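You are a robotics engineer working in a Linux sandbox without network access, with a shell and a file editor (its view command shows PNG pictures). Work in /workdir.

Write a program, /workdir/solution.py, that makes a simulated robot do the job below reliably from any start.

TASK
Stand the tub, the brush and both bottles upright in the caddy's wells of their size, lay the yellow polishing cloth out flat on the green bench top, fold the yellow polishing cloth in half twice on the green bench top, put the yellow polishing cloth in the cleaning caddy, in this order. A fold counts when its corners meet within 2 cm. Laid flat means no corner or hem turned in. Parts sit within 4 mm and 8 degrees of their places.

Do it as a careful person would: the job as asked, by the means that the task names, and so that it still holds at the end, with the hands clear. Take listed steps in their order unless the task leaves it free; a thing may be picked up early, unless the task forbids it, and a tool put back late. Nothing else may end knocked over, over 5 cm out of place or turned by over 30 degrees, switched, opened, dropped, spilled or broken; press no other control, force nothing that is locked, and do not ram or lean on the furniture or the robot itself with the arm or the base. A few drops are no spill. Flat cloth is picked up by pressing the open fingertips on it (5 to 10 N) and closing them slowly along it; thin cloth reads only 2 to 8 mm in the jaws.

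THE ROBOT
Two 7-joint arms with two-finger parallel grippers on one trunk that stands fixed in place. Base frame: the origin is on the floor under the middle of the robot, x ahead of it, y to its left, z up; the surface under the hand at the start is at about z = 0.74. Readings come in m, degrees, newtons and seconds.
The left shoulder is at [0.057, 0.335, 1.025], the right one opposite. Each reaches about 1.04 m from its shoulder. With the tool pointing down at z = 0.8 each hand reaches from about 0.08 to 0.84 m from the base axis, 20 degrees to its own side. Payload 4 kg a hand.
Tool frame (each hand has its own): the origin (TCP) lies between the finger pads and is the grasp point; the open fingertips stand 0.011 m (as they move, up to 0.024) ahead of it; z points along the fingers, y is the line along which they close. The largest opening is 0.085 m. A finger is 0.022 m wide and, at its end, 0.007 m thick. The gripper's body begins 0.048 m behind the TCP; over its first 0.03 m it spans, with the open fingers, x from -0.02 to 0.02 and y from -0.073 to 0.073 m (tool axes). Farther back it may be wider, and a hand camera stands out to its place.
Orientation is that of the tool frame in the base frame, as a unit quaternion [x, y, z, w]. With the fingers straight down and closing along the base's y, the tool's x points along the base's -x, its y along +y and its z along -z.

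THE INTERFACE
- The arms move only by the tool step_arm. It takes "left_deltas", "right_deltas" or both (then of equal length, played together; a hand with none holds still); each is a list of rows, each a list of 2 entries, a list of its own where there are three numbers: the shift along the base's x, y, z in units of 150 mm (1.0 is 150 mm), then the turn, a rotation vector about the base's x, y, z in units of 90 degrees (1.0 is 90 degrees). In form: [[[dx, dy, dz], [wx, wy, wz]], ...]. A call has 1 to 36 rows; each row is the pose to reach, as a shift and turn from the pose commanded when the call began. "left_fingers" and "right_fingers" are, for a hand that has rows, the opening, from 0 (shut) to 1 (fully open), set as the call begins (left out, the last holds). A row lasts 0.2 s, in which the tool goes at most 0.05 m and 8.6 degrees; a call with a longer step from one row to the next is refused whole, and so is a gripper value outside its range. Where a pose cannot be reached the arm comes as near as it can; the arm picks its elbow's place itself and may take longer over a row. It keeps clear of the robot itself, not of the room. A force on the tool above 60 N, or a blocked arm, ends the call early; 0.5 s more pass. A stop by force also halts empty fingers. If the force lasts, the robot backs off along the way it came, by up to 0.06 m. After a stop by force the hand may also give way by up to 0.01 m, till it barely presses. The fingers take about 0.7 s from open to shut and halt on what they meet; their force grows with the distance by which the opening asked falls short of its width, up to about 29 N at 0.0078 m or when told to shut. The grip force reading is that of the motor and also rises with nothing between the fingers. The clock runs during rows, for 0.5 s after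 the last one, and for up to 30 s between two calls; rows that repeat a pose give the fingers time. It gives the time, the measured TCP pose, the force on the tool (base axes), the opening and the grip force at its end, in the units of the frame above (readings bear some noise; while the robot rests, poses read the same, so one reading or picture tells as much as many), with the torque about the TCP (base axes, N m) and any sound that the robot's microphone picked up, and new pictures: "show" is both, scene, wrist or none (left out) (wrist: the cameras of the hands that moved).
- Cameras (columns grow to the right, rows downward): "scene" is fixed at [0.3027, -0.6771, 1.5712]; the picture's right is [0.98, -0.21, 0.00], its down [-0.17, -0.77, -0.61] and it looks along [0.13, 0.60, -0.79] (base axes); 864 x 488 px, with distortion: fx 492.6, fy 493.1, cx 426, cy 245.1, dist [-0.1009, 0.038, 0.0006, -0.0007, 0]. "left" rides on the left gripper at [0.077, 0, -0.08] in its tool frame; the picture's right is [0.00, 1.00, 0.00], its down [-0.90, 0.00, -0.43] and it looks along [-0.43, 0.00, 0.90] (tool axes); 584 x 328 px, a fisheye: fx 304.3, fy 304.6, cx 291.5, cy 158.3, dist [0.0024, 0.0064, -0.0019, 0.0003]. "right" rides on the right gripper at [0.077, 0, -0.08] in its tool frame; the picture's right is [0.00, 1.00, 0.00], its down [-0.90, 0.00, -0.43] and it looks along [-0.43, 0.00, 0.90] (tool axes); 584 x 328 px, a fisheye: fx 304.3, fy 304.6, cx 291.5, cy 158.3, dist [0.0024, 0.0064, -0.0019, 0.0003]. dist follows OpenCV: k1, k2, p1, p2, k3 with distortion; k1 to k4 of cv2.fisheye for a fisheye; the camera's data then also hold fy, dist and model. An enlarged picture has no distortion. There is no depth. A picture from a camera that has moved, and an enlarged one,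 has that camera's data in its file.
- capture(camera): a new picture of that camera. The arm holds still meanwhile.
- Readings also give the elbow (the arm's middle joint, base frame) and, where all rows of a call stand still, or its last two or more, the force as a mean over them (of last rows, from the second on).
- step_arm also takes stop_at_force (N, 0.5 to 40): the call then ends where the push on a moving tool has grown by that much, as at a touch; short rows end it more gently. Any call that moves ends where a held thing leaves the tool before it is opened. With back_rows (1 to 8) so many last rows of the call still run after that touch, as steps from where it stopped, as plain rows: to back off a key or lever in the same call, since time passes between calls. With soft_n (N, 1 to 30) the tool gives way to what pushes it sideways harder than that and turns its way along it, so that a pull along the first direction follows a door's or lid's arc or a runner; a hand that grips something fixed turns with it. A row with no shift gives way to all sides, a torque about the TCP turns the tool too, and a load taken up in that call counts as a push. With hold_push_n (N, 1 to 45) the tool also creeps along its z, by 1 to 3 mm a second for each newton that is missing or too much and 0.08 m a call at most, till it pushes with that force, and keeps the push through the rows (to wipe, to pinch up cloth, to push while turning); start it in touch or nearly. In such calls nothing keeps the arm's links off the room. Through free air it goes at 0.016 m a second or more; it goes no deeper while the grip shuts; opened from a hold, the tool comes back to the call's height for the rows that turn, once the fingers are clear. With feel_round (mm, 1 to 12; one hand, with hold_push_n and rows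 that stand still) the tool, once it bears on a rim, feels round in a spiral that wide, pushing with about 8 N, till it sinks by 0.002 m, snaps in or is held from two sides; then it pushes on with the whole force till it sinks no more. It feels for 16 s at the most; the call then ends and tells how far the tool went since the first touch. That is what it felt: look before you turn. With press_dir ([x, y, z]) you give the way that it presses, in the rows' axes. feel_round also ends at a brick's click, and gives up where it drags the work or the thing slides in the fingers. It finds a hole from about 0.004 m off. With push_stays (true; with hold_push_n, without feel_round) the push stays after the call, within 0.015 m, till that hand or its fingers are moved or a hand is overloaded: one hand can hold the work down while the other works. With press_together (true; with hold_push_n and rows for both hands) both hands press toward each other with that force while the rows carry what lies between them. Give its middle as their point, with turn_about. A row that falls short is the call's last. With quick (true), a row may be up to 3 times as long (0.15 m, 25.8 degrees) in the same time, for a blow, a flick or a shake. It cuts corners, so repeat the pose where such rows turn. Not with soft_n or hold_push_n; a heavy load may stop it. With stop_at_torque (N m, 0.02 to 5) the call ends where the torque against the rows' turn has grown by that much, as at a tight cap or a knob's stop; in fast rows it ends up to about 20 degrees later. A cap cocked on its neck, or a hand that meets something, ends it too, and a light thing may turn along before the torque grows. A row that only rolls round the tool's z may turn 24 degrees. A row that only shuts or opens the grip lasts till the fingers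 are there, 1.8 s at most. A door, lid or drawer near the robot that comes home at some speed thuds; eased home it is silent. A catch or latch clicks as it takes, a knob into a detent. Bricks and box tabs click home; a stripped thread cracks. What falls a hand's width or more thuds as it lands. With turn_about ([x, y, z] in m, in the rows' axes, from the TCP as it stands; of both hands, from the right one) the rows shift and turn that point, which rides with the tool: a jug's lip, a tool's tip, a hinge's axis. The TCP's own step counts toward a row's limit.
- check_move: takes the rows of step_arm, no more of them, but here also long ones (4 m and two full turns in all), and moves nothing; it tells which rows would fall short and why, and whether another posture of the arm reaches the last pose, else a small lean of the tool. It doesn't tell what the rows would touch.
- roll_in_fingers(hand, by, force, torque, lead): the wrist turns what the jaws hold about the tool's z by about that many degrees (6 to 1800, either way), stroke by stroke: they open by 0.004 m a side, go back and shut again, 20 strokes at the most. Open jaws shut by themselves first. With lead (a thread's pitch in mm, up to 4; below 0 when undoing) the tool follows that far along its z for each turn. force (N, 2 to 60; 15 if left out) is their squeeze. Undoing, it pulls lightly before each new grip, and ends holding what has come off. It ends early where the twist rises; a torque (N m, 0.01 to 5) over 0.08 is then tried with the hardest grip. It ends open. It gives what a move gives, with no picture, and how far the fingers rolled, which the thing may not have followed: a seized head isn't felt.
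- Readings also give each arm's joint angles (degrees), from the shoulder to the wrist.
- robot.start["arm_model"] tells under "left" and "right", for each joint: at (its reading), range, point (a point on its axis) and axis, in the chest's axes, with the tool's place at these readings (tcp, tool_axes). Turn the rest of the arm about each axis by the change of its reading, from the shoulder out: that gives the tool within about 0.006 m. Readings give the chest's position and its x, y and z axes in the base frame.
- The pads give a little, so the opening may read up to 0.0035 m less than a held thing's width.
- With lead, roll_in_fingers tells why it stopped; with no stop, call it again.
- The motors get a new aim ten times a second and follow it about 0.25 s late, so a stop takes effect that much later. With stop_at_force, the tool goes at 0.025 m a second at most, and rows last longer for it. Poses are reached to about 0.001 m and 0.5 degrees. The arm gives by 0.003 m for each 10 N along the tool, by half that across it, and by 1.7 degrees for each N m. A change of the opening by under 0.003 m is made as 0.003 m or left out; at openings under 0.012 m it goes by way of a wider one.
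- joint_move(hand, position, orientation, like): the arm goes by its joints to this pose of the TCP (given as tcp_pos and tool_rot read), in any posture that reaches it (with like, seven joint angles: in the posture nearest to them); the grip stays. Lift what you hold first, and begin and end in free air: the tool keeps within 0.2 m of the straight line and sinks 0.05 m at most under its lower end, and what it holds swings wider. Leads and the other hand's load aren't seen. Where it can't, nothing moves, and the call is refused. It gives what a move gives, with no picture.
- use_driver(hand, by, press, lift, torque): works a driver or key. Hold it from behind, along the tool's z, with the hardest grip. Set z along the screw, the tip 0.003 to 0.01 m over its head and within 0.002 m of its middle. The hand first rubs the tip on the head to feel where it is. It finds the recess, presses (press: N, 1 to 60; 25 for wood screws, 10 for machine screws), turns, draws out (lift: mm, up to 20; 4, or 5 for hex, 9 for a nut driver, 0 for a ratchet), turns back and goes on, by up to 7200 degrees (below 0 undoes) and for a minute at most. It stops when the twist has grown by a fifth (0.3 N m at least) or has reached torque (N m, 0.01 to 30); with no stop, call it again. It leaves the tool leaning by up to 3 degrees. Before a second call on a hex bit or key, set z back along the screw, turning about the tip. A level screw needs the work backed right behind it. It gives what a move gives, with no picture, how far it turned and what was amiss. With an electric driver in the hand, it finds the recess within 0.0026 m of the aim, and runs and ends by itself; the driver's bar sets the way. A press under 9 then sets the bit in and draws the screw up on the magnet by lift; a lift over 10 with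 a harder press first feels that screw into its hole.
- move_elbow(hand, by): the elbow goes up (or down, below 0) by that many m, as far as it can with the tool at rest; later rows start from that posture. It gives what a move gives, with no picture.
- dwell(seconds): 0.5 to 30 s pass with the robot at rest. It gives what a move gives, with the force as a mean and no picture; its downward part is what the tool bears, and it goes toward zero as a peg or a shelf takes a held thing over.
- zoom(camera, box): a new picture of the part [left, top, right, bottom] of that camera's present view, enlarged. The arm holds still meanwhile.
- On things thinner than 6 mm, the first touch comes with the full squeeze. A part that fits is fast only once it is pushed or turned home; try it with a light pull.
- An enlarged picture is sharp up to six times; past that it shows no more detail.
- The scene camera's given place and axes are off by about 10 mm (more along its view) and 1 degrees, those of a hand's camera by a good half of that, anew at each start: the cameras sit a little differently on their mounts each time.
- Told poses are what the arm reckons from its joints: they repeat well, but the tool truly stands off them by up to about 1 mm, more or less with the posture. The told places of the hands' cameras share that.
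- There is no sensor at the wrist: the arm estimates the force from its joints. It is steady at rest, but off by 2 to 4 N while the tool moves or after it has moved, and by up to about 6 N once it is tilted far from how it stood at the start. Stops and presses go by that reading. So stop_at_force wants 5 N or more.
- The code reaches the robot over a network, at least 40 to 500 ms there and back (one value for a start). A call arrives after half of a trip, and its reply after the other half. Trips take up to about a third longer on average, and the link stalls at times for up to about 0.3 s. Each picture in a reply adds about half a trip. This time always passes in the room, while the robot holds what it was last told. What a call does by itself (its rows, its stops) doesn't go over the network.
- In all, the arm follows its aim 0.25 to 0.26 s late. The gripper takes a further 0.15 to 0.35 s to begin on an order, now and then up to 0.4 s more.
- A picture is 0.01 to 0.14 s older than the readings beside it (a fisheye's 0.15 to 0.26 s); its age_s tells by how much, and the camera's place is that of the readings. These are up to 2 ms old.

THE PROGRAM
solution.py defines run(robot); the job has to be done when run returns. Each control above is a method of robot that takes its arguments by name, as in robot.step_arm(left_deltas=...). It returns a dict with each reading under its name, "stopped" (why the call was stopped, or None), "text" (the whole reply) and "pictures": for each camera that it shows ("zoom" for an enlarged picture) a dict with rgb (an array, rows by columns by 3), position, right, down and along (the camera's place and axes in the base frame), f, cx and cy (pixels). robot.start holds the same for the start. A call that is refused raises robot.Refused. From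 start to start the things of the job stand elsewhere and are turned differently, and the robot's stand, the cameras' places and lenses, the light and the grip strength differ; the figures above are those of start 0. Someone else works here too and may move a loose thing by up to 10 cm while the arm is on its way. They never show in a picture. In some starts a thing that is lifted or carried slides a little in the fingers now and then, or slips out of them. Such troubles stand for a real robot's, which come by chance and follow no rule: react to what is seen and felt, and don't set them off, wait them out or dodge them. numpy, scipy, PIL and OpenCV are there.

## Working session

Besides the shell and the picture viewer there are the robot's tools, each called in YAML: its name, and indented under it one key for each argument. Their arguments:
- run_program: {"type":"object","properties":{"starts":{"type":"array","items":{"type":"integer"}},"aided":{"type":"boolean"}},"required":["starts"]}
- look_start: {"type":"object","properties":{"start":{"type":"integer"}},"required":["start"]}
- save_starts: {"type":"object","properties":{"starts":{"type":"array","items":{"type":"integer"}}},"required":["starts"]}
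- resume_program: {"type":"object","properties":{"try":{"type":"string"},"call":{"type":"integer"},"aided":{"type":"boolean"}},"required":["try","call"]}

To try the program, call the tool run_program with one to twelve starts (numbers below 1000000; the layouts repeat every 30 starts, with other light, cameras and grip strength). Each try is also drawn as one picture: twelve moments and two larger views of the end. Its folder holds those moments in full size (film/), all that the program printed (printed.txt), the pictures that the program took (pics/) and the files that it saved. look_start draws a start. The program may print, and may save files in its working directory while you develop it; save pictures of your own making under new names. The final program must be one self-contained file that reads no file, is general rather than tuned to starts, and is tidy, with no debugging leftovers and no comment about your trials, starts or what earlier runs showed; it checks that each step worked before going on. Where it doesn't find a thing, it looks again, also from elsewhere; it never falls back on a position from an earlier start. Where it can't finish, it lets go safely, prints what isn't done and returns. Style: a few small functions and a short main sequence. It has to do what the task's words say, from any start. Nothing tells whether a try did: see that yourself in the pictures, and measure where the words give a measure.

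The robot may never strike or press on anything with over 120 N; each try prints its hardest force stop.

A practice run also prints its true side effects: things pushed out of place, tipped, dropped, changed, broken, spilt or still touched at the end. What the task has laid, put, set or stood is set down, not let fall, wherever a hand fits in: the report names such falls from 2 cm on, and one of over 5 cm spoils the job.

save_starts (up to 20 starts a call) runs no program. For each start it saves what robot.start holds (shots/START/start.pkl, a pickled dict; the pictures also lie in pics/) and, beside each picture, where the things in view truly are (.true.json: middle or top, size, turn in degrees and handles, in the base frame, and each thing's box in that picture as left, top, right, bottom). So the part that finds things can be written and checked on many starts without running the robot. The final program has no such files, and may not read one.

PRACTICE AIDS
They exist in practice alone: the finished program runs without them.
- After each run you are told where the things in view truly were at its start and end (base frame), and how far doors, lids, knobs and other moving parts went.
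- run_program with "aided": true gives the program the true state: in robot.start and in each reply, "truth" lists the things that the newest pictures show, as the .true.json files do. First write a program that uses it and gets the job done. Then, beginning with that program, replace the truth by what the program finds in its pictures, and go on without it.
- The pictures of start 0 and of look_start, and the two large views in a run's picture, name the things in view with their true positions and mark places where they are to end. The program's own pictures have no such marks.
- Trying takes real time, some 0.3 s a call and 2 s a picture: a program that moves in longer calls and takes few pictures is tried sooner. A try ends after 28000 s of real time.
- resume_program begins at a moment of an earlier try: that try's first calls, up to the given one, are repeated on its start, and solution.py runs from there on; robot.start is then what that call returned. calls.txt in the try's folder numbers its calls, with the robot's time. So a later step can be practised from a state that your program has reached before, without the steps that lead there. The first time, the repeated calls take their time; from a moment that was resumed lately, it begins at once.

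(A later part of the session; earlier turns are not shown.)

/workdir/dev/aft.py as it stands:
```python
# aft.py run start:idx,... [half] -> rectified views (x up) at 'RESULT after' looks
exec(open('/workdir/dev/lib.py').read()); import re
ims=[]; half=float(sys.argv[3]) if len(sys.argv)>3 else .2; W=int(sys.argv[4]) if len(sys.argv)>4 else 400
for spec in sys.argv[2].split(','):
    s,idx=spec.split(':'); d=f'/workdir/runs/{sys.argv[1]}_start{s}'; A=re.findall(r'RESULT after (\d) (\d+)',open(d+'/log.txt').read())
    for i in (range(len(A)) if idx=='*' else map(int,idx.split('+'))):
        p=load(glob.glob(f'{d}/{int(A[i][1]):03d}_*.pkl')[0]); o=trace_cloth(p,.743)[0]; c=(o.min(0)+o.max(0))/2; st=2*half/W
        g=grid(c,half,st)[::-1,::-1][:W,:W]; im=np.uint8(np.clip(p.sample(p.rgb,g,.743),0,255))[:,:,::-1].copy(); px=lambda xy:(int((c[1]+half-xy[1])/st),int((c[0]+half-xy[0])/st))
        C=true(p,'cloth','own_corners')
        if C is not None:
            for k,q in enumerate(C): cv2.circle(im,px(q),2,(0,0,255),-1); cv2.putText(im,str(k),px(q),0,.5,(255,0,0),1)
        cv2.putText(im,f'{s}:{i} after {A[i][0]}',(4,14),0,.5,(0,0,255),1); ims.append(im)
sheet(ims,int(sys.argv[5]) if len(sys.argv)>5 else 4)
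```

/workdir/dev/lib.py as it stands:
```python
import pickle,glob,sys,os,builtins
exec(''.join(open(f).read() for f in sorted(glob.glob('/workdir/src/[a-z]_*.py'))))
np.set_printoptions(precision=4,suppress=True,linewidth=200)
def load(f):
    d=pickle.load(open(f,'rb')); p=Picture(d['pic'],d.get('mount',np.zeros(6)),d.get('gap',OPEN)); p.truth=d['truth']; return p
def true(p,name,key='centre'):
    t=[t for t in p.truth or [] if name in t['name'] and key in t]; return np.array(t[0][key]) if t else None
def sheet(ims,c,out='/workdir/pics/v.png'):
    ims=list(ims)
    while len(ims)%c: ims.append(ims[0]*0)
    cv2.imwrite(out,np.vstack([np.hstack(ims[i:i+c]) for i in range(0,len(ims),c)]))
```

```bash
cd /workdir && python3 dev/aft.py 055 "24:*" 0.2 380 4 && cp pics/v.png pics/v24.png && python3 dev/aft.py 055 "17:*" 0.22 330 5 && cp pics/v.png pics/v17.png; sed -n 1,200p runs/055_start24/log.txt | cut -c1-220 | tail -75
```

```text
RESULT   relief 28
RESULT after 0 12 [ 91 264 120 264] [20 19  8 17] TRUE open 0.3 top 0.793 edges [129, 92, 162, 125] diag [239, 40] z [0, 19, 4, 9]
#92 611s t=260.4 ['aimed', 'shake_out'] s | l [ 0.4777 -0.2123  0.8288] F[-0.8,-0.9,0.2] g42.8/0 q[41,70,-47,38,44,82,89] | r [ 0.6382 -0.3409  0.8289] F[-0.8,0.9,0.2] g42.0/0 q[-8,49,-12,74,10,58,-29]
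#93 pic 13 right ['sight_corner', 'aimed'] [[0.412, -0.307, 0.741], [0.502, -0.294, 0.76], [0.642, -0.375, 0.745], [0.541, -0.3, 0.75]] 0.793 0.3
RESULT   aim [[0, -2]]
#94 616s t=261.9 ['pinch', 'shake_out'] s | l [ 0.4846 -0.1974  0.7697] F[-1.0,-0.2,0.3] g40.0/0 q[38,72,-45,45,44,75,87] | r [ 0.6453 -0.3597  0.7695] F[0.2,0.9,1.5] g39.2/0 q[-9,55,-11,74,11,53,-27]
#95 620s t=263.3 ['pinch', 'shake_out'] s | l [ 0.4779 -0.2149  0.7671] F[0.6,-0.3,-0.2] g40.0/0 q[41,74,-45,41,44,76,88] | r [ 0.6379 -0.3433  0.7674] F[0.6,1.9,0.4] g39.2/0 q[-7,54,-10,77,11,50,-29]
#96 624s t=264.6 ['pinch', 'shake_out'] s | l [ 0.4786 -0.217   0.7645] F[-0.3,-0.7,7.2] g40.8/1 q[41,74,-44,40,44,76,88] | r [ 0.6383 -0.3429  0.7639] F[-1.3,1.8,7.2] g39.2/0 q[-7,54,-10,77,11,50,-29]
#97 644s t=270.2 ['pinch', 'shake_out'] s | l [ 0.4786 -0.2158  0.7665] F[-1.3,-0.6,7.1] g2.0/22 q[41,74,-44,40,44,76,88] | r [ 0.6394 -0.3422  0.766 ] F[1.6,1.6,6.8] g3.2/7 q[-7,54,-10,77,11,50,-29]
#98 647s t=270.9 ['pinch', 'shake_out'] s | l [ 0.4778 -0.2145  0.774 ] F[0.4,0.3,-0.5] g2.0/24 q[41,73,-44,40,44,77,88] | r [ 0.6376 -0.3435  0.7723] F[0.7,1.8,0.6] g2.8/7 q[-7,53,-10,77,11,51,-29]
RESULT   pinched [0.002, 0.0028]
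#99 657s t=273.5 ['carry', 'shake_out'] s | l [ 0.4072 -0.225   1.1226] F[1.1,-0.4,0.3] g2.0/23 q[45,46,-49,34,38,95,85] | r [ 0.57   -0.3596  1.1243] F[0.6,1.4,0.8] g2.8/6 q[-9,29,-11,54,6,97,-23]
#100 659s t=274.3 ['stretch', 'shake_out'] s | l [ 0.4056 -0.2243  1.1232] F[0.2,-0.9,-0.2] g2.0/23 q[45,46,-49,34,38,94,85] | r [ 0.5718 -0.3607  1.1244] F[1.6,1.1,1.9] g2.8/7 q[-9,29,-11,54,6,98,-22]
#101 673s t=277.9 ['shake_out', 'stow_cloth'] s | l [ 0.4858 -0.1897  1.1223] F[-0.1,-1.0,0.1] g2.0/23 q[39,45,-42,33,33,90,30] | r [ 0.4905 -0.3945  1.1242] F[1.5,1.2,0.5] g2.8/6 q[-21,18,-18,72,5,91,4]
#102 677s t=279.4 ['stretch', 'shake_out'] s | l [ 0.4856 -0.1694  1.1227] F[0.7,-1.2,0.3] g2.0/23 q[36,42,-43,40,31,88,30] | r [ 0.4906 -0.4155  1.1238] F[0.3,0.7,0.8] g2.8/7 q[-23,18,-17,71,5,91,7]
#103 697s t=285.4 ['carry', 'drag'] s | l [ 0.6275 -0.1912  0.7845] F[-0.5,0.2,0.7] g2.0/22 q[34,74,-36,35,39,64,35] | r [ 0.6326 -0.4345  0.7861] F[0.0,1.1,0.9] g2.8/7 q[-16,52,-10,75,10,53,3]
#104 703s t=287.3 ['skim', 'lay_out'] s | l [ 0.628  -0.1864  0.7688] F[0.0,-1.7,1.0] g2.0/23 q[26,78,-45,34,31,63,45] | r [ 0.6291 -0.4345  0.7695] F[-0.1,0.9,1.9] g2.8/7 q[-16,54,-10,76,10,52,4]
#105 708s t=288.8 ['lay_out', 'shake_out'] s | l [ 0.628  -0.1864  0.7688] F[0.1,-1.6,0.6] g40.0/0 q[26,78,-45,34,31,63,45] | r [ 0.6291 -0.4345  0.7695] F[-0.2,0.9,1.4] g39.6/0 q[-16,54,-10,76,10,52,4]
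#106 713s t=290.5 ['skim', 'shake_out'] s | l [ 0.6738 -0.1814  0.765 ] F[0.8,-1.5,1.6] g40.0/0 q[18,82,-53,32,26,57,57] | r [ 0.6743 -0.4348  0.7688] F[-0.6,1.5,2.9] g39.6/0 q[-14,59,-10,64,10,58,4]
#107 718s t=292.1 ['rise', 'survey'] s | l [ 0.6727 -0.1793  0.9494] F[0.5,-2.0,1.0] g40.0/0 q[16,68,-56,34,25,64,53] | r [ 0.674  -0.435   0.9545] F[1.3,-0.2,1.0] g39.6/0 q[-14,48,-11,50,8,82,6]
#108 722s t=295.3 ['swing', 'park'] j | l [0.4496 0.5    1.0439] F[0.1,-0.9,1.1] g40.0/0 q[-36,18,-17,87,5,76,19]
#109 724s t=298.2 ['swing', 'survey'] j | r [ 0.44   -0.295   1.2208] F[-0.9,2.0,1.2] g39.6/0 q[-12,-2,-18,79,1,86,-6]
#110 725s t=299.6 ['search', 'survey'] s | r [ 0.4403 -0.2951  1.2205] F[-0.8,1.8,1.2] g84.8/0 q[-12,-2,-18,79,1,86,-6]
#111 pic 14 right ['search', 'survey'] [[0.534, -0.178, 0.741], [0.546, -0.195, 0.753], [0.647, -0.466, 0.741], [0.477, -0.347, 0.742]] 0.78 0.44
RESULT   relief 29
RESULT after 1 14 [303 170 135 245] [17 23 31 37] TRUE open 0.44 top 0.78 edges [178, 24, 289, 207] diag [309, 167] z [0, 12, 0, 1]
#112 731s t=305.5 ['aimed', 'shake_out'] s | l [ 0.5039 -0.1792  0.8286] F[0.4,1.7,0.4] g42.8/0 q[39,66,-34,43,31,77,23] | r [ 0.4866 -0.3263  0.8287] F[0.1,-1.9,1.9] g42.0/0 q[-4,33,-7,108,5,40,-113]
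#113 pic 15 right ['sight_corner', 'aimed'] [[0.534, -0.178, 0.741], [0.546, -0.195, 0.753], [0.647, -0.466, 0.741], [0.477, -0.347, 0.742]] 0.78 0.44
RESULT   aim [[4, 0], [28, -18]]
#114 736s t=307.0 ['pinch', 'shake_out'] s | l [ 0.4955 -0.1697  0.7702] F[0.6,0.1,0.2] g40.0/0 q[38,68,-32,49,32,70,20] | r [ 0.4758 -0.3357  0.7693] F[-0.1,1.3,1.2] g39.2/0 q[-5,39,-6,112,8,29,-115]
#115 740s t=308.4 ['pinch', 'shake_out'] s | l [ 0.5096 -0.1801  0.7668] F[1.0,0.9,0.4] g40.0/0 q[39,71,-32,43,32,72,23] | r [ 0.4921 -0.3272  0.7673] F[-0.8,0.7,1.7] g39.2/0 q[-4,40,-6,109,7,31,-115]
#116 744s t=309.7 ['pinch', 'shake_out'] s | l [ 0.5103 -0.1809  0.7645] F[0.1,0.0,5.4] g40.0/1 q[39,71,-32,44,32,72,23] | r [ 0.4926 -0.3275  0.7649] F[-1.4,0.2,7.9] g39.6/0 q[-4,41,-5,109,7,30,-115]
#117 771s t=315.3 ['pinch', 'shake_out'] s | l [ 0.511  -0.1812  0.7662] F[0.0,1.5,7.2] g4.0/3 q[39,70,-32,44,32,71,23] | r [ 0.4926 -0.327   0.7673] F[-1.1,1.7,6.5] g2.4/9 q[-4,40,-6,109,7,30,-115]
#118 776s t=316.5 ['pinch', 'shake_out'] s | l [ 0.5099 -0.1806  0.7731] F[0.2,0.2,0.1] g2.4/23 q[39,70,-32,43,31,73,23] | r [ 0.4921 -0.3272  0.7763] F[0.2,0.5,0.6] g2.4/9 q[-4,39,-6,109,6,32,-115]
RESULT   pinched [0.0024, 0.0024]
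#119 788s t=319.9 ['carry', 'shake_out'] s | l [ 0.4926 -0.2149  1.1218] F[0.6,-2.0,0.0] g2.0/23 q[41,45,-37,34,30,85,25] | r [ 0.4813 -0.3685  1.1235] F[1.0,2.5,1.3] g2.4/10 q[-9,15,-6,75,2,90,-105]
#120 792s t=321.1 ['stretch', 'shake_out'] s | l [ 0.4918 -0.2126  1.122 ] F[-1.0,-3.8,1.6] g2.0/22 q[41,45,-37,35,29,84,25] | r [ 0.4814 -0.3706  1.1233] F[0.7,3.8,1.5] g2.4/10 q[-9,15,-5,75,2,90,-104]
   TEXT ["stopped in row 3 (right hand): the force on the tool changed by as much as was asked; the commanded pose now lies on the row's line, as far along as the tool got"]
#121 805s t=325.8 ['shake_out', 'stow_cloth'] s | l [ 0.4841 -0.2201  1.1219] F[0.5,-7.6,0.6] g2.0/23 q[42,45,-38,34,29,85,30] | r [ 0.4901 -0.3631  1.1251] F[0.2,7.9,1.3] g2.8/11 q[-19,18,-21,72,6,91,-1]
#122 809s t=327.0 ['stretch', 'shake_out'] s | l [ 0.481  -0.2199  1.1226] F[-0.3,-6.8,1.1] g2.0/23 q[41,44,-38,36,29,84,30] | r [ 0.4909 -0.3631  1.1243] F[-0.1,6.2,2.6] g2.0/23 q[-19,18,-21,72,6,91,0]
   TEXT ["stopped in row 3 (right hand): the force on the tool changed by as much as was asked; the commanded pose now lies on the row's line, as far along as the tool got"]
#123 826s t=332.3 ['carry', 'drag'] s | l [ 0.624  -0.2413  0.7855] F[-0.1,-5.3,0.9] g2.0/23 q[37,73,-32,35,35,57,35] | r [ 0.6347 -0.3822  0.7858] F[1.0,5.5,1.4] g2.0/23 q[-12,52,-13,76,14,53,-4]
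#124 830s t=333.6 ['skim', 'lay_out'] s | l [ 0.6262 -0.2368  0.769 ] F[-0.9,-6.5,4.8] g2.0/23 q[26,79,-46,34,24,55,49] | r [ 0.6319 -0.3818  0.7724] F[0.6,7.4,3.9] g2.4/23 q[-12,53,-13,78,14,51,-4]
#125 839s t=336.8 ['lay_out', 'shake_out'] s | l [ 0.626  -0.2378  0.7697] F[1.0,-0.3,0.3] g40.0/0 q[26,79,-46,34,24,55,49] | r [ 0.6321 -0.3802  0.7738] F[0.0,1.4,0.4] g40.0/0 q[-12,53,-13,77,14,52,-5]
#126 844s t=338.6 ['skim', 'shake_out'] s | l [ 0.6658 -0.239   0.7712] F[-1.0,-0.9,9.1] g40.4/1 q[35,76,-31,35,35,50,38] | r [ 0.6752 -0.3856  0.767 ] F[-0.7,0.5,3.4] g40.4/0 q[-11,59,-13,65,13,57,-3]
#127 847s t=340.3 ['rise', 'survey'] s | l [ 0.6638 -0.2363  0.9427] F[1.9,-0.2,1.2] g40.0/0 q[34,62,-32,35,32,58,40] | r [ 0.6751 -0.3857  0.9533] F[0.6,1.0,1.9] g40.0/0 q[-11,48,-14,52,10,81,0]
#128 848s t=341.0 ['rise', 'swing'] s | l [ 0.6643 -0.2357  0.9515] F[0.6,-0.3,-0.2] g40.0/0 q[35,62,-33,34,32,59,41]
#129 851s t=344.9 ['swing', 'park'] j | l [0.4493 0.4999 1.0438] F[0.1,0.1,0.7] g40.0/0 q[-36,17,-16,87,5,76,19]
#130 855s t=347.8 ['swing', 'survey'] j | r [ 0.4398 -0.2951  1.2209] F[-0.1,0.7,0.5] g40.0/0 q[-12,-2,-18,79,1,86,-6]
#131 856s t=349.1 ['search', 'survey'] s | r [ 0.4408 -0.2952  1.2203] F[-0.3,0.3,-0.4] g85.2/0 q[-12,-2,-17,79,1,85,-5]
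#132 pic 16 right ['search', 'survey'] [[0.637, -0.227, 0.741], [0.436, -0.234, 0.755], [0.388, -0.384, 0.743], [0.646, -0.346, 0.741]] 0.775 0.48
RESULT   relief 44
RESULT after 1 16 [174 229 188 285] [16 15 16 23] TRUE open 0.48 top 0.775 edges [119, 201, 157, 260] diag [294, 238] z [0, 14, 2, 0]
#133 865s t=356.1 ['aimed', 'shake_out'] s | l [ 0.4465 -0.2412  0.829 ] F[0.0,0.4,1.1] g43.2/0 q[48,68,-32,36,31,81,11] | r [ 0.4172 -0.3807  0.8291] F[-0.5,0.3,0.5] g42.4/0 q[-12,27,-5,120,4,33,-120]
#134 pic 17 right ['sight_corner', 'aimed'] [[0.637, -0.227, 0.741], [0.436, -0.234, 0.755], [0.388, -0.384, 0.743], [0.646, -0.346, 0.741]] 0.775 0.48
RESULT   aim [[4, 21], [1, -2], [22, -21], [21, 46]]
#135 868s t=357.5 ['pinch', 'shake_out'] s | l [ 0.4325 -0.234   0.77  ] F[0.4,-0.6,-0.2] g40.0/0 q[47,70,-31,45,31,72,8] | r [ 0.4023 -0.3868  0.7695] F[-0.5,0.6,1.8] g39.2/0 q[-13,34,-4,125,7,21,-120]
#136 872s t=358.9 ['pinch', 'shake_out'] s | l [ 0.4468 -0.244   0.766 ] F[0.2,-0.1,0.4] g40.0/0 q[48,72,-31,38,31,75,10] | r [ 0.4196 -0.3839  0.7667] F[-0.4,1.4,0.5] g39.2/0 q[-12,36,-4,122,6,22,-121]
#137 876s t=360.2 ['pinch', 'shake_out'] s | l [ 0.4474 -0.2448  0.7639] F[-1.4,0.5,6.4] g40.4/0 q[48,73,-31,38,31,74,10] | r [ 0.4201 -0.3839  0.7642] F[-1.8,0.3,6.9] g40.0/0 q[-11,36,-4,122,6,21,-121]
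#138 882s t=361.6 ['pinch', 'shake_out'] s | l [ 0.4481 -0.2457  0.7657] F[-0.3,-2.3,8.2] g2.4/23 q[48,73,-31,37,31,75,10] | r [ 0.4209 -0.3843  0.7673] F[-0.3,1.8,9.1] g2.4/22 q[-12,36,-4,122,6,23,-120]
#139 885s t=362.4 ['pinch', 'shake_out'] s | l [ 0.4479 -0.2438  0.7725] F[0.3,-0.8,0.6] g2.4/22 q[48,72,-31,37,30,76,10] | r [ 0.4197 -0.3835  0.7762] F[0.3,1.6,1.9] g2.4/22 q[-12,34,-4,122,5,24,-120]
RESULT   pinched [0.0024, 0.0024]
#140 896s t=364.9 ['carry', 'shake_out'] s | l [ 0.4986 -0.2181  1.1213] F[1.2,-1.2,0.2] g2.4/23 q[41,45,-36,35,28,83,18] | r [ 0.4758 -0.3655  1.1235] F[0.3,1.1,1.5] g2.4/23 q[-10,14,-7,76,2,90,-120]
#141 903s t=366.5 ['stretch', 'shake_out'] s | l [ 0.4987 -0.2083  1.1217] F[-0.3,-3.6,1.4] g2.4/22 q[39,43,-36,38,27,81,18] | r [ 0.4729 -0.3771  1.1228] F[0.5,3.8,1.7] g2.4/23 q[-12,14,-6,76,1,90,-118]
   TEXT ["stopped in row 5 (left hand): the force on the tool changed by as much as was asked; the commanded pose now lies on the row's line, as far along as the tool got"]
#142 925s t=371.7 ['shake_out', 'stow_cloth'] s | l [ 0.4849 -0.2132  1.1228] F[0.4,-7.0,1.1] g2.4/23 q[41,45,-37,35,29,86,30] | r [ 0.4908 -0.37    1.1243] F[0.8,8.0,0.6] g2.4/23 q[-24,18,-27,72,8,91,-2]
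#143 931s t=372.9 ['stretch', 'shake_out'] s | l [ 0.4812 -0.2123  1.1236] F[-0.2,-4.5,0.8] g2.4/23 q[40,44,-38,37,28,84,30] | r [ 0.4917 -0.3706  1.1242] F[0.0,6.6,0.4] g2.4/23 q[-24,18,-27,72,8,91,-2]
   TEXT ["stopped in row 3 (left hand): the force on the tool changed by as much as was asked; the commanded pose now lies on the row's line, as far along as the tool got"]
#144 956s t=378.2 ['carry', 'drag'] s | l [ 0.625  -0.2333  0.785 ] F[-0.1,-3.4,1.3] g2.4/23 q[37,74,-32,35,35,58,35] | r [ 0.6351 -0.3898  0.7861] F[-0.4,4.9,1.2] g2.4/23 q[-15,53,-18,76,18,54,-7]
#145 963s t=379.6 ['skim', 'lay_out'] s | l [ 0.6273 -0.2289  0.7712] F[-0.6,-3.8,4.8] g2.4/23 q[26,79,-45,34,25,56,49] | r [ 0.6311 -0.3894  0.7691] F[0.7,5.3,3.1] g2.4/23 q[-15,54,-18,77,18,52,-6]
#146 973s t=382.1 ['lay_out', 'shake_out'] s | l [ 0.627  -0.2298  0.7724] F[0.2,-1.2,0.7] g40.4/0 q[26,79,-45,34,25,56,49] | r [ 0.6307 -0.392   0.7695] F[0.7,2.0,1.6] g40.4/0 q[-16,54,-17,77,18,52,-6]
#147 981s t=384.1 ['skim', 'shake_out'] s | l [ 0.6747 -0.2216  0.7635] F[-0.1,-1.9,9.6] g50.0/3 q[17,87,-57,33,18,49,66] | r [ 0.675  -0.3918  0.7701] F[-1.0,-0.5,1.5] g40.4/0 q[-13,59,-17,65,17,58,-5]
#148 985s t=385.6 ['rise', 'survey'] s | l [ 0.6729 -0.2201  0.8354] F[0.6,-1.8,0.6] g40.8/0 q[17,80,-56,34,17,53,62] | r [ 0.6753 -0.392   0.8489] F[0.1,1.2,0.9] g40.4/0 q[-14,53,-18,62,16,67,-4]
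   TEXT ['stopped in row 3 (left hand): the held thing left the tool; the commanded pose is now the measured one']
Not done stopped in row 3 (left hand): the held thing left the tool; the commanded pose is now the measured one
```

View /workdir/pics/v24.png

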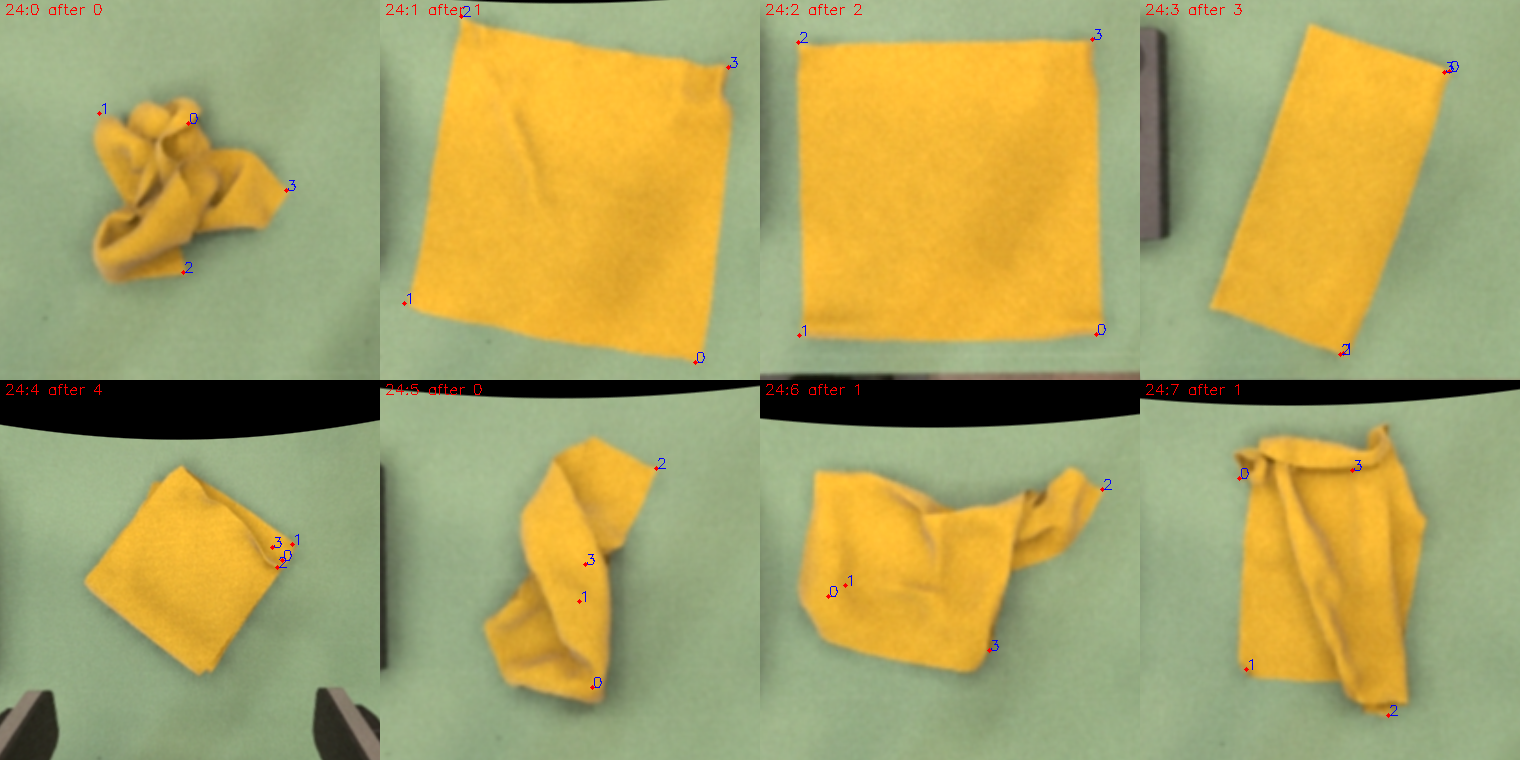

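View /workdir/pics/v17.png

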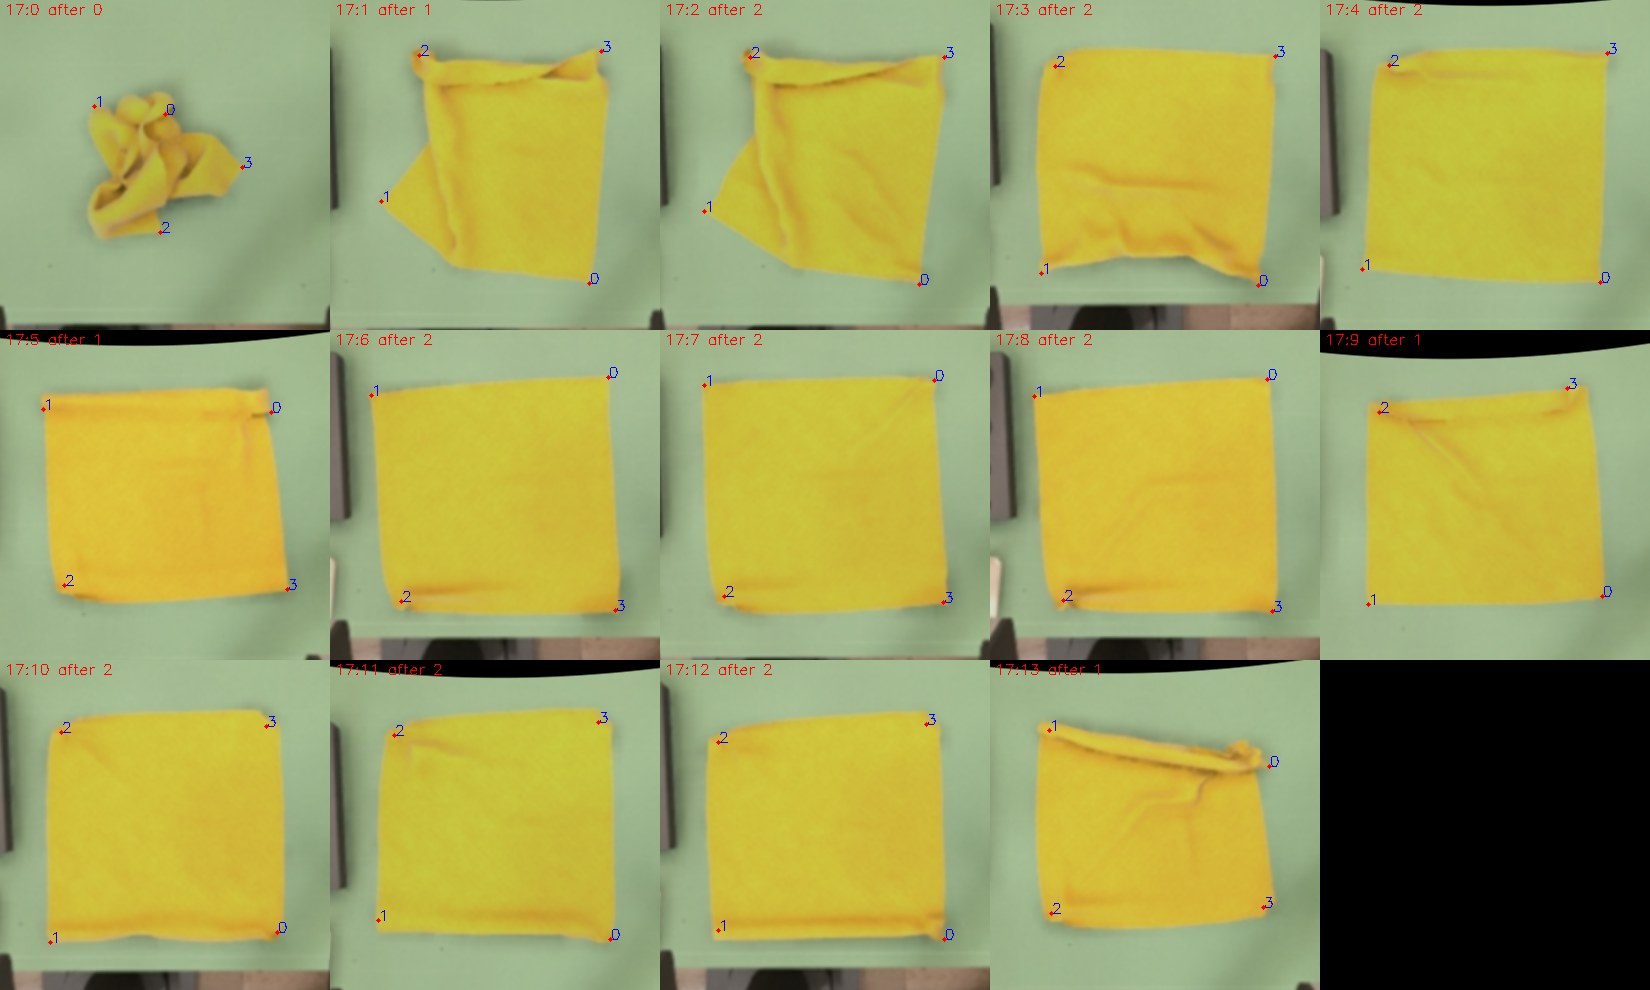

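```bash
cd /workdir && cat src/c_rig.py; grep -n -A32 "RESULT after 3" runs/055_start24/log.txt | cut -c1-200 | head -60
```

```text
# ---------------------------------------------------------------- arms
# A pose is [x, y, z, heading, pitch, roll] of the shut fingertips, in m and degrees. The heading is
# the azimuth of the camera's side; pitch leans the fingers toward it, roll to the left of it.

UP = np.array([0, 0, 1.0, 0, 0, 0])
DOWN = Rotation.from_euler("x", np.pi)
ELBOW_OUT = [-15, 35, -40, 90, 25, 70, 0]
PARK = {"left": np.array([0.45, 0.5, 1.02, 0, 0, 0]), "right": np.array([0.45, -0.5, 1.02, 0, 0, 0])}


def pose(xy, z, heading=0.0, pitch=0.0, roll=0.0):
    return np.array([*xy, z, heading, pitch, roll], float)


def rotation(q):
    return Rotation.from_euler("ZXY", [q[3], q[5], -q[4]], degrees=True) * DOWN


def tcp(q):
    return q[:3] - rotation(q).apply([0, 0, TIP])


def leaned(q, lean):
    """The pose with its fingers leaned further by a horizontal vector, in degrees."""
    return q + [0, 0, 0, 0, np.dot(lean, unit(q[3])), np.dot(lean, unit(q[3] + 90))]


def in_reach(hand, q):
    wrist = q[:3] - rotation(q).apply([0, 0, 0.3335])
    return 0.27 <= norm(wrist - SHOULDER[hand]) <= 0.708


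def easy_heading(hand, xy):
    """The heading at which the wrist's last joint is in the middle of its range."""
    return azimuth(xy - SHOULDER[hand][:2]) - 25 * SIDES[hand]


LEANS = sorted(np.arange(-45, 45.1, 0.5), key=abs)


def reachable(hand, q, level=False):
    """The pose, leaned as little as the arm needs; with level, both fingertips stay equally high."""
    along = unit(q[3]) if level else direction(q[:2] - SHOULDER[hand][:2])
    return next((t for t in (leaned(q, a * along) for a in LEANS) if in_reach(hand, t)), q)


def viewpoint(hand, xy, distance, heading=0.0, pitch=17.5):
    """A pose from which the hand's camera sees a place on the bench, clear of the fingers."""
    for lean in LEANS:
        q = leaned(pose((0, 0), 0, heading, pitch), lean * direction(xy - SHOULDER[hand][:2]))
        q[:3] = np.r_[xy, BENCH] - rotation(q).apply(distance * np.array([-0.3, 0, 0.954]) + [0.077, 0, -0.08 - TIP])
        if in_reach(hand, q):
            break
    return q


class Rig:
    """The robot, moved through poses, and what it knows of the bench."""

    def __init__(self, robot):
        self.robot = robot
        self.pose = {hand: np.zeros(6) for hand in HANDS}
        self.mount = {hand: np.zeros(6) for hand in HANDS}
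        self.picture = self.caddy = None
        self.spot = np.array([0.49, -0.2])  # middle of the free place for the cloth
        self.drawn = 1                      # 1 or -1: the cloth was last drawn away from the robot or toward it
        self.note(robot.start)

    def note(self, reply):
        self.reply = reply
        for hand in HANDS:
            turn = Rotation.from_quat(reply[hand + "_tool_rot"])
            heading, roll, pitch = (turn * DOWN).as_euler("ZXY", degrees=True)
            tip = reply[hand + "_tcp_pos"] + turn.apply([0, 0, TIP])
            self.pose[hand] = np.array([*tip, nearest(heading, self.pose[hand][3], 360), -pitch, roll])

    def gap(self, hand):
        return self.reply[hand + "_finger_gap"]

    def pace(self, ways, step):
        """Evenly paced poses along each hand's way, as many for each hand."""
        ways = {hand: np.vstack([self.pose[hand], way]) for hand, way in ways.items()}
        legs = np.diff(list(ways.values()), axis=1)
        counts = np.ceil(np.maximum(norm(legs[..., :3]) / step, norm(legs[..., 3:]) / 5.5).max(axis=0) + 1e-6)
        return {hand: [q for a, b, n in zip(way, way[1:], counts) for q in np.linspace(a, b, int(n) + 1)[1:]] for hand, way in ways.items()}

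    def move(self, ways, gap=None, step=0.04, wait=0, **options):
        """Take hands through their poses together. Tells whether a move with stop_at_force met something."""
        ways = {hand: [q if np.array_equal(q, self.pose[hand]) else reachable(hand, q) for q in way] for hand, way in self.pace(ways, step).items()}
        rows = {hand: way + way[-1:] * wait for hand, way in self.pace(ways, 0.046).items()}
        for first in range(0, len(next(iter(rows.values()))), 36):
            for hand, way in rows.items():
                start, part = self.pose[hand], way[first:first + 36]
                turns = [(rotation(q) * rotation(start).inv()).as_rotvec() / (np.pi / 2) for q in part]
                options[hand + "_deltas"] = [[list((tcp(q) - tcp(start)) / 0.15), list(w)] for q, w in zip(part, turns)]
                if gap is not None:
                    options[hand + "_fingers"] = min(gap / OPEN, 1.0)
                self.pose[hand] = part[-1]
            self.note(self.robot.step_arm(**options))
            if self.reply["stopped"] and "stop_at_force" in options:
                return True
            short = max(norm(self.pose[hand][:3] - way[:first + 36][-1][:3]) for hand, way in rows.items())
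            if self.reply["stopped"] or ("out of reach" in self.reply["text"] and short > 0.012):
                raise Trouble(self.reply["stopped"] or "a pose was out of reach")
        return False

    def shift(self, hands, by=(0, 0, 0), **options):
        return self.move({hand: self.pose[hand] + [*by, 0, 0, 0] for hand in hands}, **options)

    def rise(self, hands=HANDS, z=0.93):
        low = [hand for hand in hands if self.pose[hand][2] < z - 0.005]
        if low:
            self.move({hand: self.pose[hand] + (z - self.pose[hand][2]) * UP for hand in low})

    def swing(self, hand, q):
        """Go to a pose in free air by the joints, which unwinds the arm's posture."""
        self.rise([hand])
        try:
            reply = self.robot.joint_move(hand=hand, position=list(tcp(q)), orientation=list(rotation(q).as_quat()), like=ELBOW_OUT)
        except self.robot.Refused:
            return self.move({hand: q})
        self.pose[hand] = q
        self.note(reply)

    def park(self, hand):
        if norm(self.pose[hand][:3] - PARK[hand][:3]) > 0.02:
            self.swing(hand, PARK[hand])

    def look(self, hand, q=None, wait=1, **options):
        """The picture of the hand's camera, from that pose if one is given."""
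        if q is not None:
            with suppress(Trouble):
                self.move({hand: q}, wait=wait, **options)
        self.picture = Picture(self.robot.capture(camera=hand)["pictures"][hand], self.mount[hand], self.gap(hand))
        return self.picture


68:RESULT after 3 6 [157 310 155 319] [1 1 6 6] TRUE open 0.51 top 0.756 edges [5, 316, 3, 316] diag [319, 313] z [3, 0, 0, 3]
69-#56 363s t=158.0 ['aimed', 'fold_again'] s | l [ 0.3677 -0.1572  0.8294] F[-0.9,-0.2,0.8] g42.4/0 q[50,49,-15,74,13,59,-137] | r [ 0.3264 -0.2711  0.8291] F[-0.2,1.6,1.3] g42.0/0 q[-2,20,-18,135,14
70-#57 pic 7 right ['sight_corner', 'aimed'] [[0.605, -0.386, 0.744], [0.309, -0.275, 0.741], [0.307, -0.272, 0.741], [0.604, -0.381, 0.744]] 0.756 0.51
71-RESULT   aim [[3, 6]]
72-#58 367s t=159.3 ['pinch', 'fold_again'] s | l [ 0.3704 -0.1507  0.7658] F[0.3,-0.6,0.9] g42.4/0 q[52,52,-11,82,16,44,-140] | r [ 0.3296 -0.2649  0.7665] F[0.0,0.8,0.7] g42.0/0 q[15,31,-1,141,24,6,
73-#59 375s t=161.4 ['pinch', 'fold_again'] s | l [ 0.3711 -0.1511  0.7634] F[-1.1,2.4,13.5] g43.2/2 q[52,52,-11,82,15,44,-140] | r [ 0.3307 -0.2651  0.7613] F[-0.2,-2.0,7.1] g52.8/1 q[16,32,0,140,24,
74-#60 400s t=167.0 ['pinch', 'fold_again'] s | l [ 0.3719 -0.1534  0.7652] F[0.5,0.2,11.7] g7.2/4 q[53,52,-10,83,16,43,-140] | r [ 0.3305 -0.2635  0.7657] F[-1.8,1.9,14.6] g4.0/22 q[16,31,0,141,24,6,
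75-#61 406s t=168.4 ['pinch', 'fold_again'] s | l [ 0.3704 -0.1518  0.7697] F[-1.2,-3.1,2.5] g3.6/22 q[52,51,-10,82,15,45,-140] | r [ 0.3296 -0.2647  0.7733] F[1.4,1.8,1.3] g3.2/22 q[14,29,-2,140,23,8
76-RESULT   pinched [0.0036, 0.0032]
77-#62 423s t=172.1 ['carry', 'fold_again'] s | l [ 0.5615 -0.2178  0.8166] F[-1.3,-2.8,2.4] g3.6/23 q[45,68,-11,35,11,69,-122] | r [ 0.5238 -0.334   0.8176] F[0.8,2.8,-0.3] g3.2/23 q[-12,39,-18,101,1
78-#63 pic 8 right ['sight_corner', 'fold_again'] [[0.573, -0.395, 0.741], [0.52, -0.341, 0.805], [0.519, -0.346, 0.793], [0.58, -0.385, 0.749]] 0.819 0.26
79-RESULT   aim [[-15, -10]]
80-#64 432s t=173.4 ['carry', 'fold_again'] s | l [ 0.578  -0.2498  0.7834] F[-0.4,-2.9,0.4] g3.6/22 q[45,71,-12,35,13,60,-122] | r [ 0.5417 -0.3674  0.7843] F[1.6,4.0,2.3] g3.2/23 q[-15,44,-16,98,16,
81-#65 439s t=175.6 ['fold_again', 'stow_cloth'] s | l [ 0.5781 -0.2484  0.7836] F[0.7,-0.5,0.5] g60.0/0 q[45,71,-12,35,13,60,-122] | r [ 0.5413 -0.368   0.7841] F[0.2,1.4,1.5] g59.6/0 q[-14,44,-16,98
82-#66 442s t=177.4 ['fold_again', 'stow_cloth'] s | l [ 0.5777 -0.2482  0.8282] F[0.6,-0.6,-0.2] g60.0/0 q[45,67,-12,36,13,62,-122] | r [ 0.5413 -0.367   0.83  ] F[0.0,1.2,0.7] g59.6/0 q[-16,39,-18,9
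83-#67 445s t=178.9 ['stroke', 'fold_again'] s | l [ 0.5422 -0.1817  0.8151] F[-0.9,-1.1,0.6] g0.0/17 q[43,68,-13,35,11,77,-120] | r [ 0.4944 -0.3194  0.8135] F[0.5,0.2,0.7] g0.0/17 q[-10,36,-17,106,1
84-#68 467s t=186.2 ['stroke', 'fold_again'] s | l [ 0.6246 -0.2518  0.8121] F[0.6,0.2,0.3] g0.0/17 q[43,70,-11,34,12,55,-118] | r [ 0.5819 -0.393   0.814 ] F[-1.2,0.4,0.9] g0.0/17 q[-17,45,-18,87,16,
85-#69 469s t=188.3 ['rise', 'survey'] s | l [ 0.6231 -0.2508  0.9503] F[0.7,-0.2,2.2] g0.0/17 q[43,59,-11,34,10,61,-117] | r [ 0.582  -0.3934  0.9529] F[0.1,0.9,1.3] g0.0/17 q[-18,35,-20,77,12,70,-11
86-#70 480s t=196.7 ['swing', 'park'] j | l [0.4498 0.4999 1.0437] F[0.0,-0.9,0.7] g0.0/17 q[-36,18,-17,87,5,77,18]
87-#71 486s t=202.8 ['swing', 'survey'] j | r [ 0.4405 -0.2952  1.2197] F[0.6,1.5,1.2] g0.0/16 q[-16,-2,-22,79,1,86,-6]
88-#72 488s t=204.2 ['search', 'survey'] s | r [ 0.4402 -0.2947  1.2211] F[-0.1,-0.2,0.6] g85.2/0 q[-16,-2,-22,79,1,85,-5]
89-#73 pic 9 right ['search', 'survey'] [[0.567, -0.402, 0.741], [0.584, -0.412, 0.753], [0.56, -0.396, 0.763], [0.581, -0.391, 0.741]] 0.764 0.28
90-#74 494s t=207.8 ['swing', 'survey'] j | r [ 0.5078 -0.3049  1.0008] F[-0.4,-0.2,0.3] g85.2/0 q[-28,14,-39,106,16,47,-18]
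91-#75 496s t=209.2 ['search', 'survey'] s | r [ 0.5078 -0.3046  1.0008] F[0.5,0.9,-0.5] g85.2/0 q[-28,14,-39,105,16,47,-18]
92-#76 pic 10 right ['search', 'survey'] [[0.567, -0.402, 0.741], [0.584, -0.412, 0.753], [0.56, -0.396, 0.763], [0.581, -0.391, 0.741]] 0.764 0.28
93-RESULT   relief 13
94-RESULT after 4 10 [155 159 159 171] [8 3 7 3] TRUE open 0.28 top 0.764 edges [17, 23, 30, 30] diag [23, 24] z [0, 12, 22, 0]
95-#77 500s t=211.9 ['swing', 'park'] j | r [ 0.4499 -0.5001  1.0442] F[-0.5,0.7,1.0] g85.2/0 q[-36,18,-16,87,5,77,19]
96-#78 503s t=215.5 ['search', 'locate_caddy'] s | l [0.49   0.0586 1.161 ] F[0.9,0.1,0.8] g0.0/17 q[19,19,-31,67,23,84,-47]
97-#79 pic 11 left ['search', 'locate_caddy'] [[0.567, -0.402, 0.741], [0.584, -0.412, 0.753], [0.56, -0.396, 0.763], [0.581, -0.391, 0.741]] 0.764 0.28
98-#80 511s t=220.5 ['swing', 'park'] j | l [0.4497 0.5    1.0441] F[0.1,-0.5,0.7] g0.0/17 q[-36,18,-17,87,5,76,19]
99-#81 517s t=225.5 ['pinch', 'fetch'] s | r [ 0.5062 -0.334   0.7703] F[-0.2,1.3,0.4] g28.0/0 q[-18,44,-26,105,30,38,64]
100-#82 522s t=226.9 ['pinch', 'fetch'] s | r [ 0.5061 -0.3343  0.7677] F[0.3,0.8,7.4] g28.4/0 q[-18,45,-26,105,31,37,64]
```

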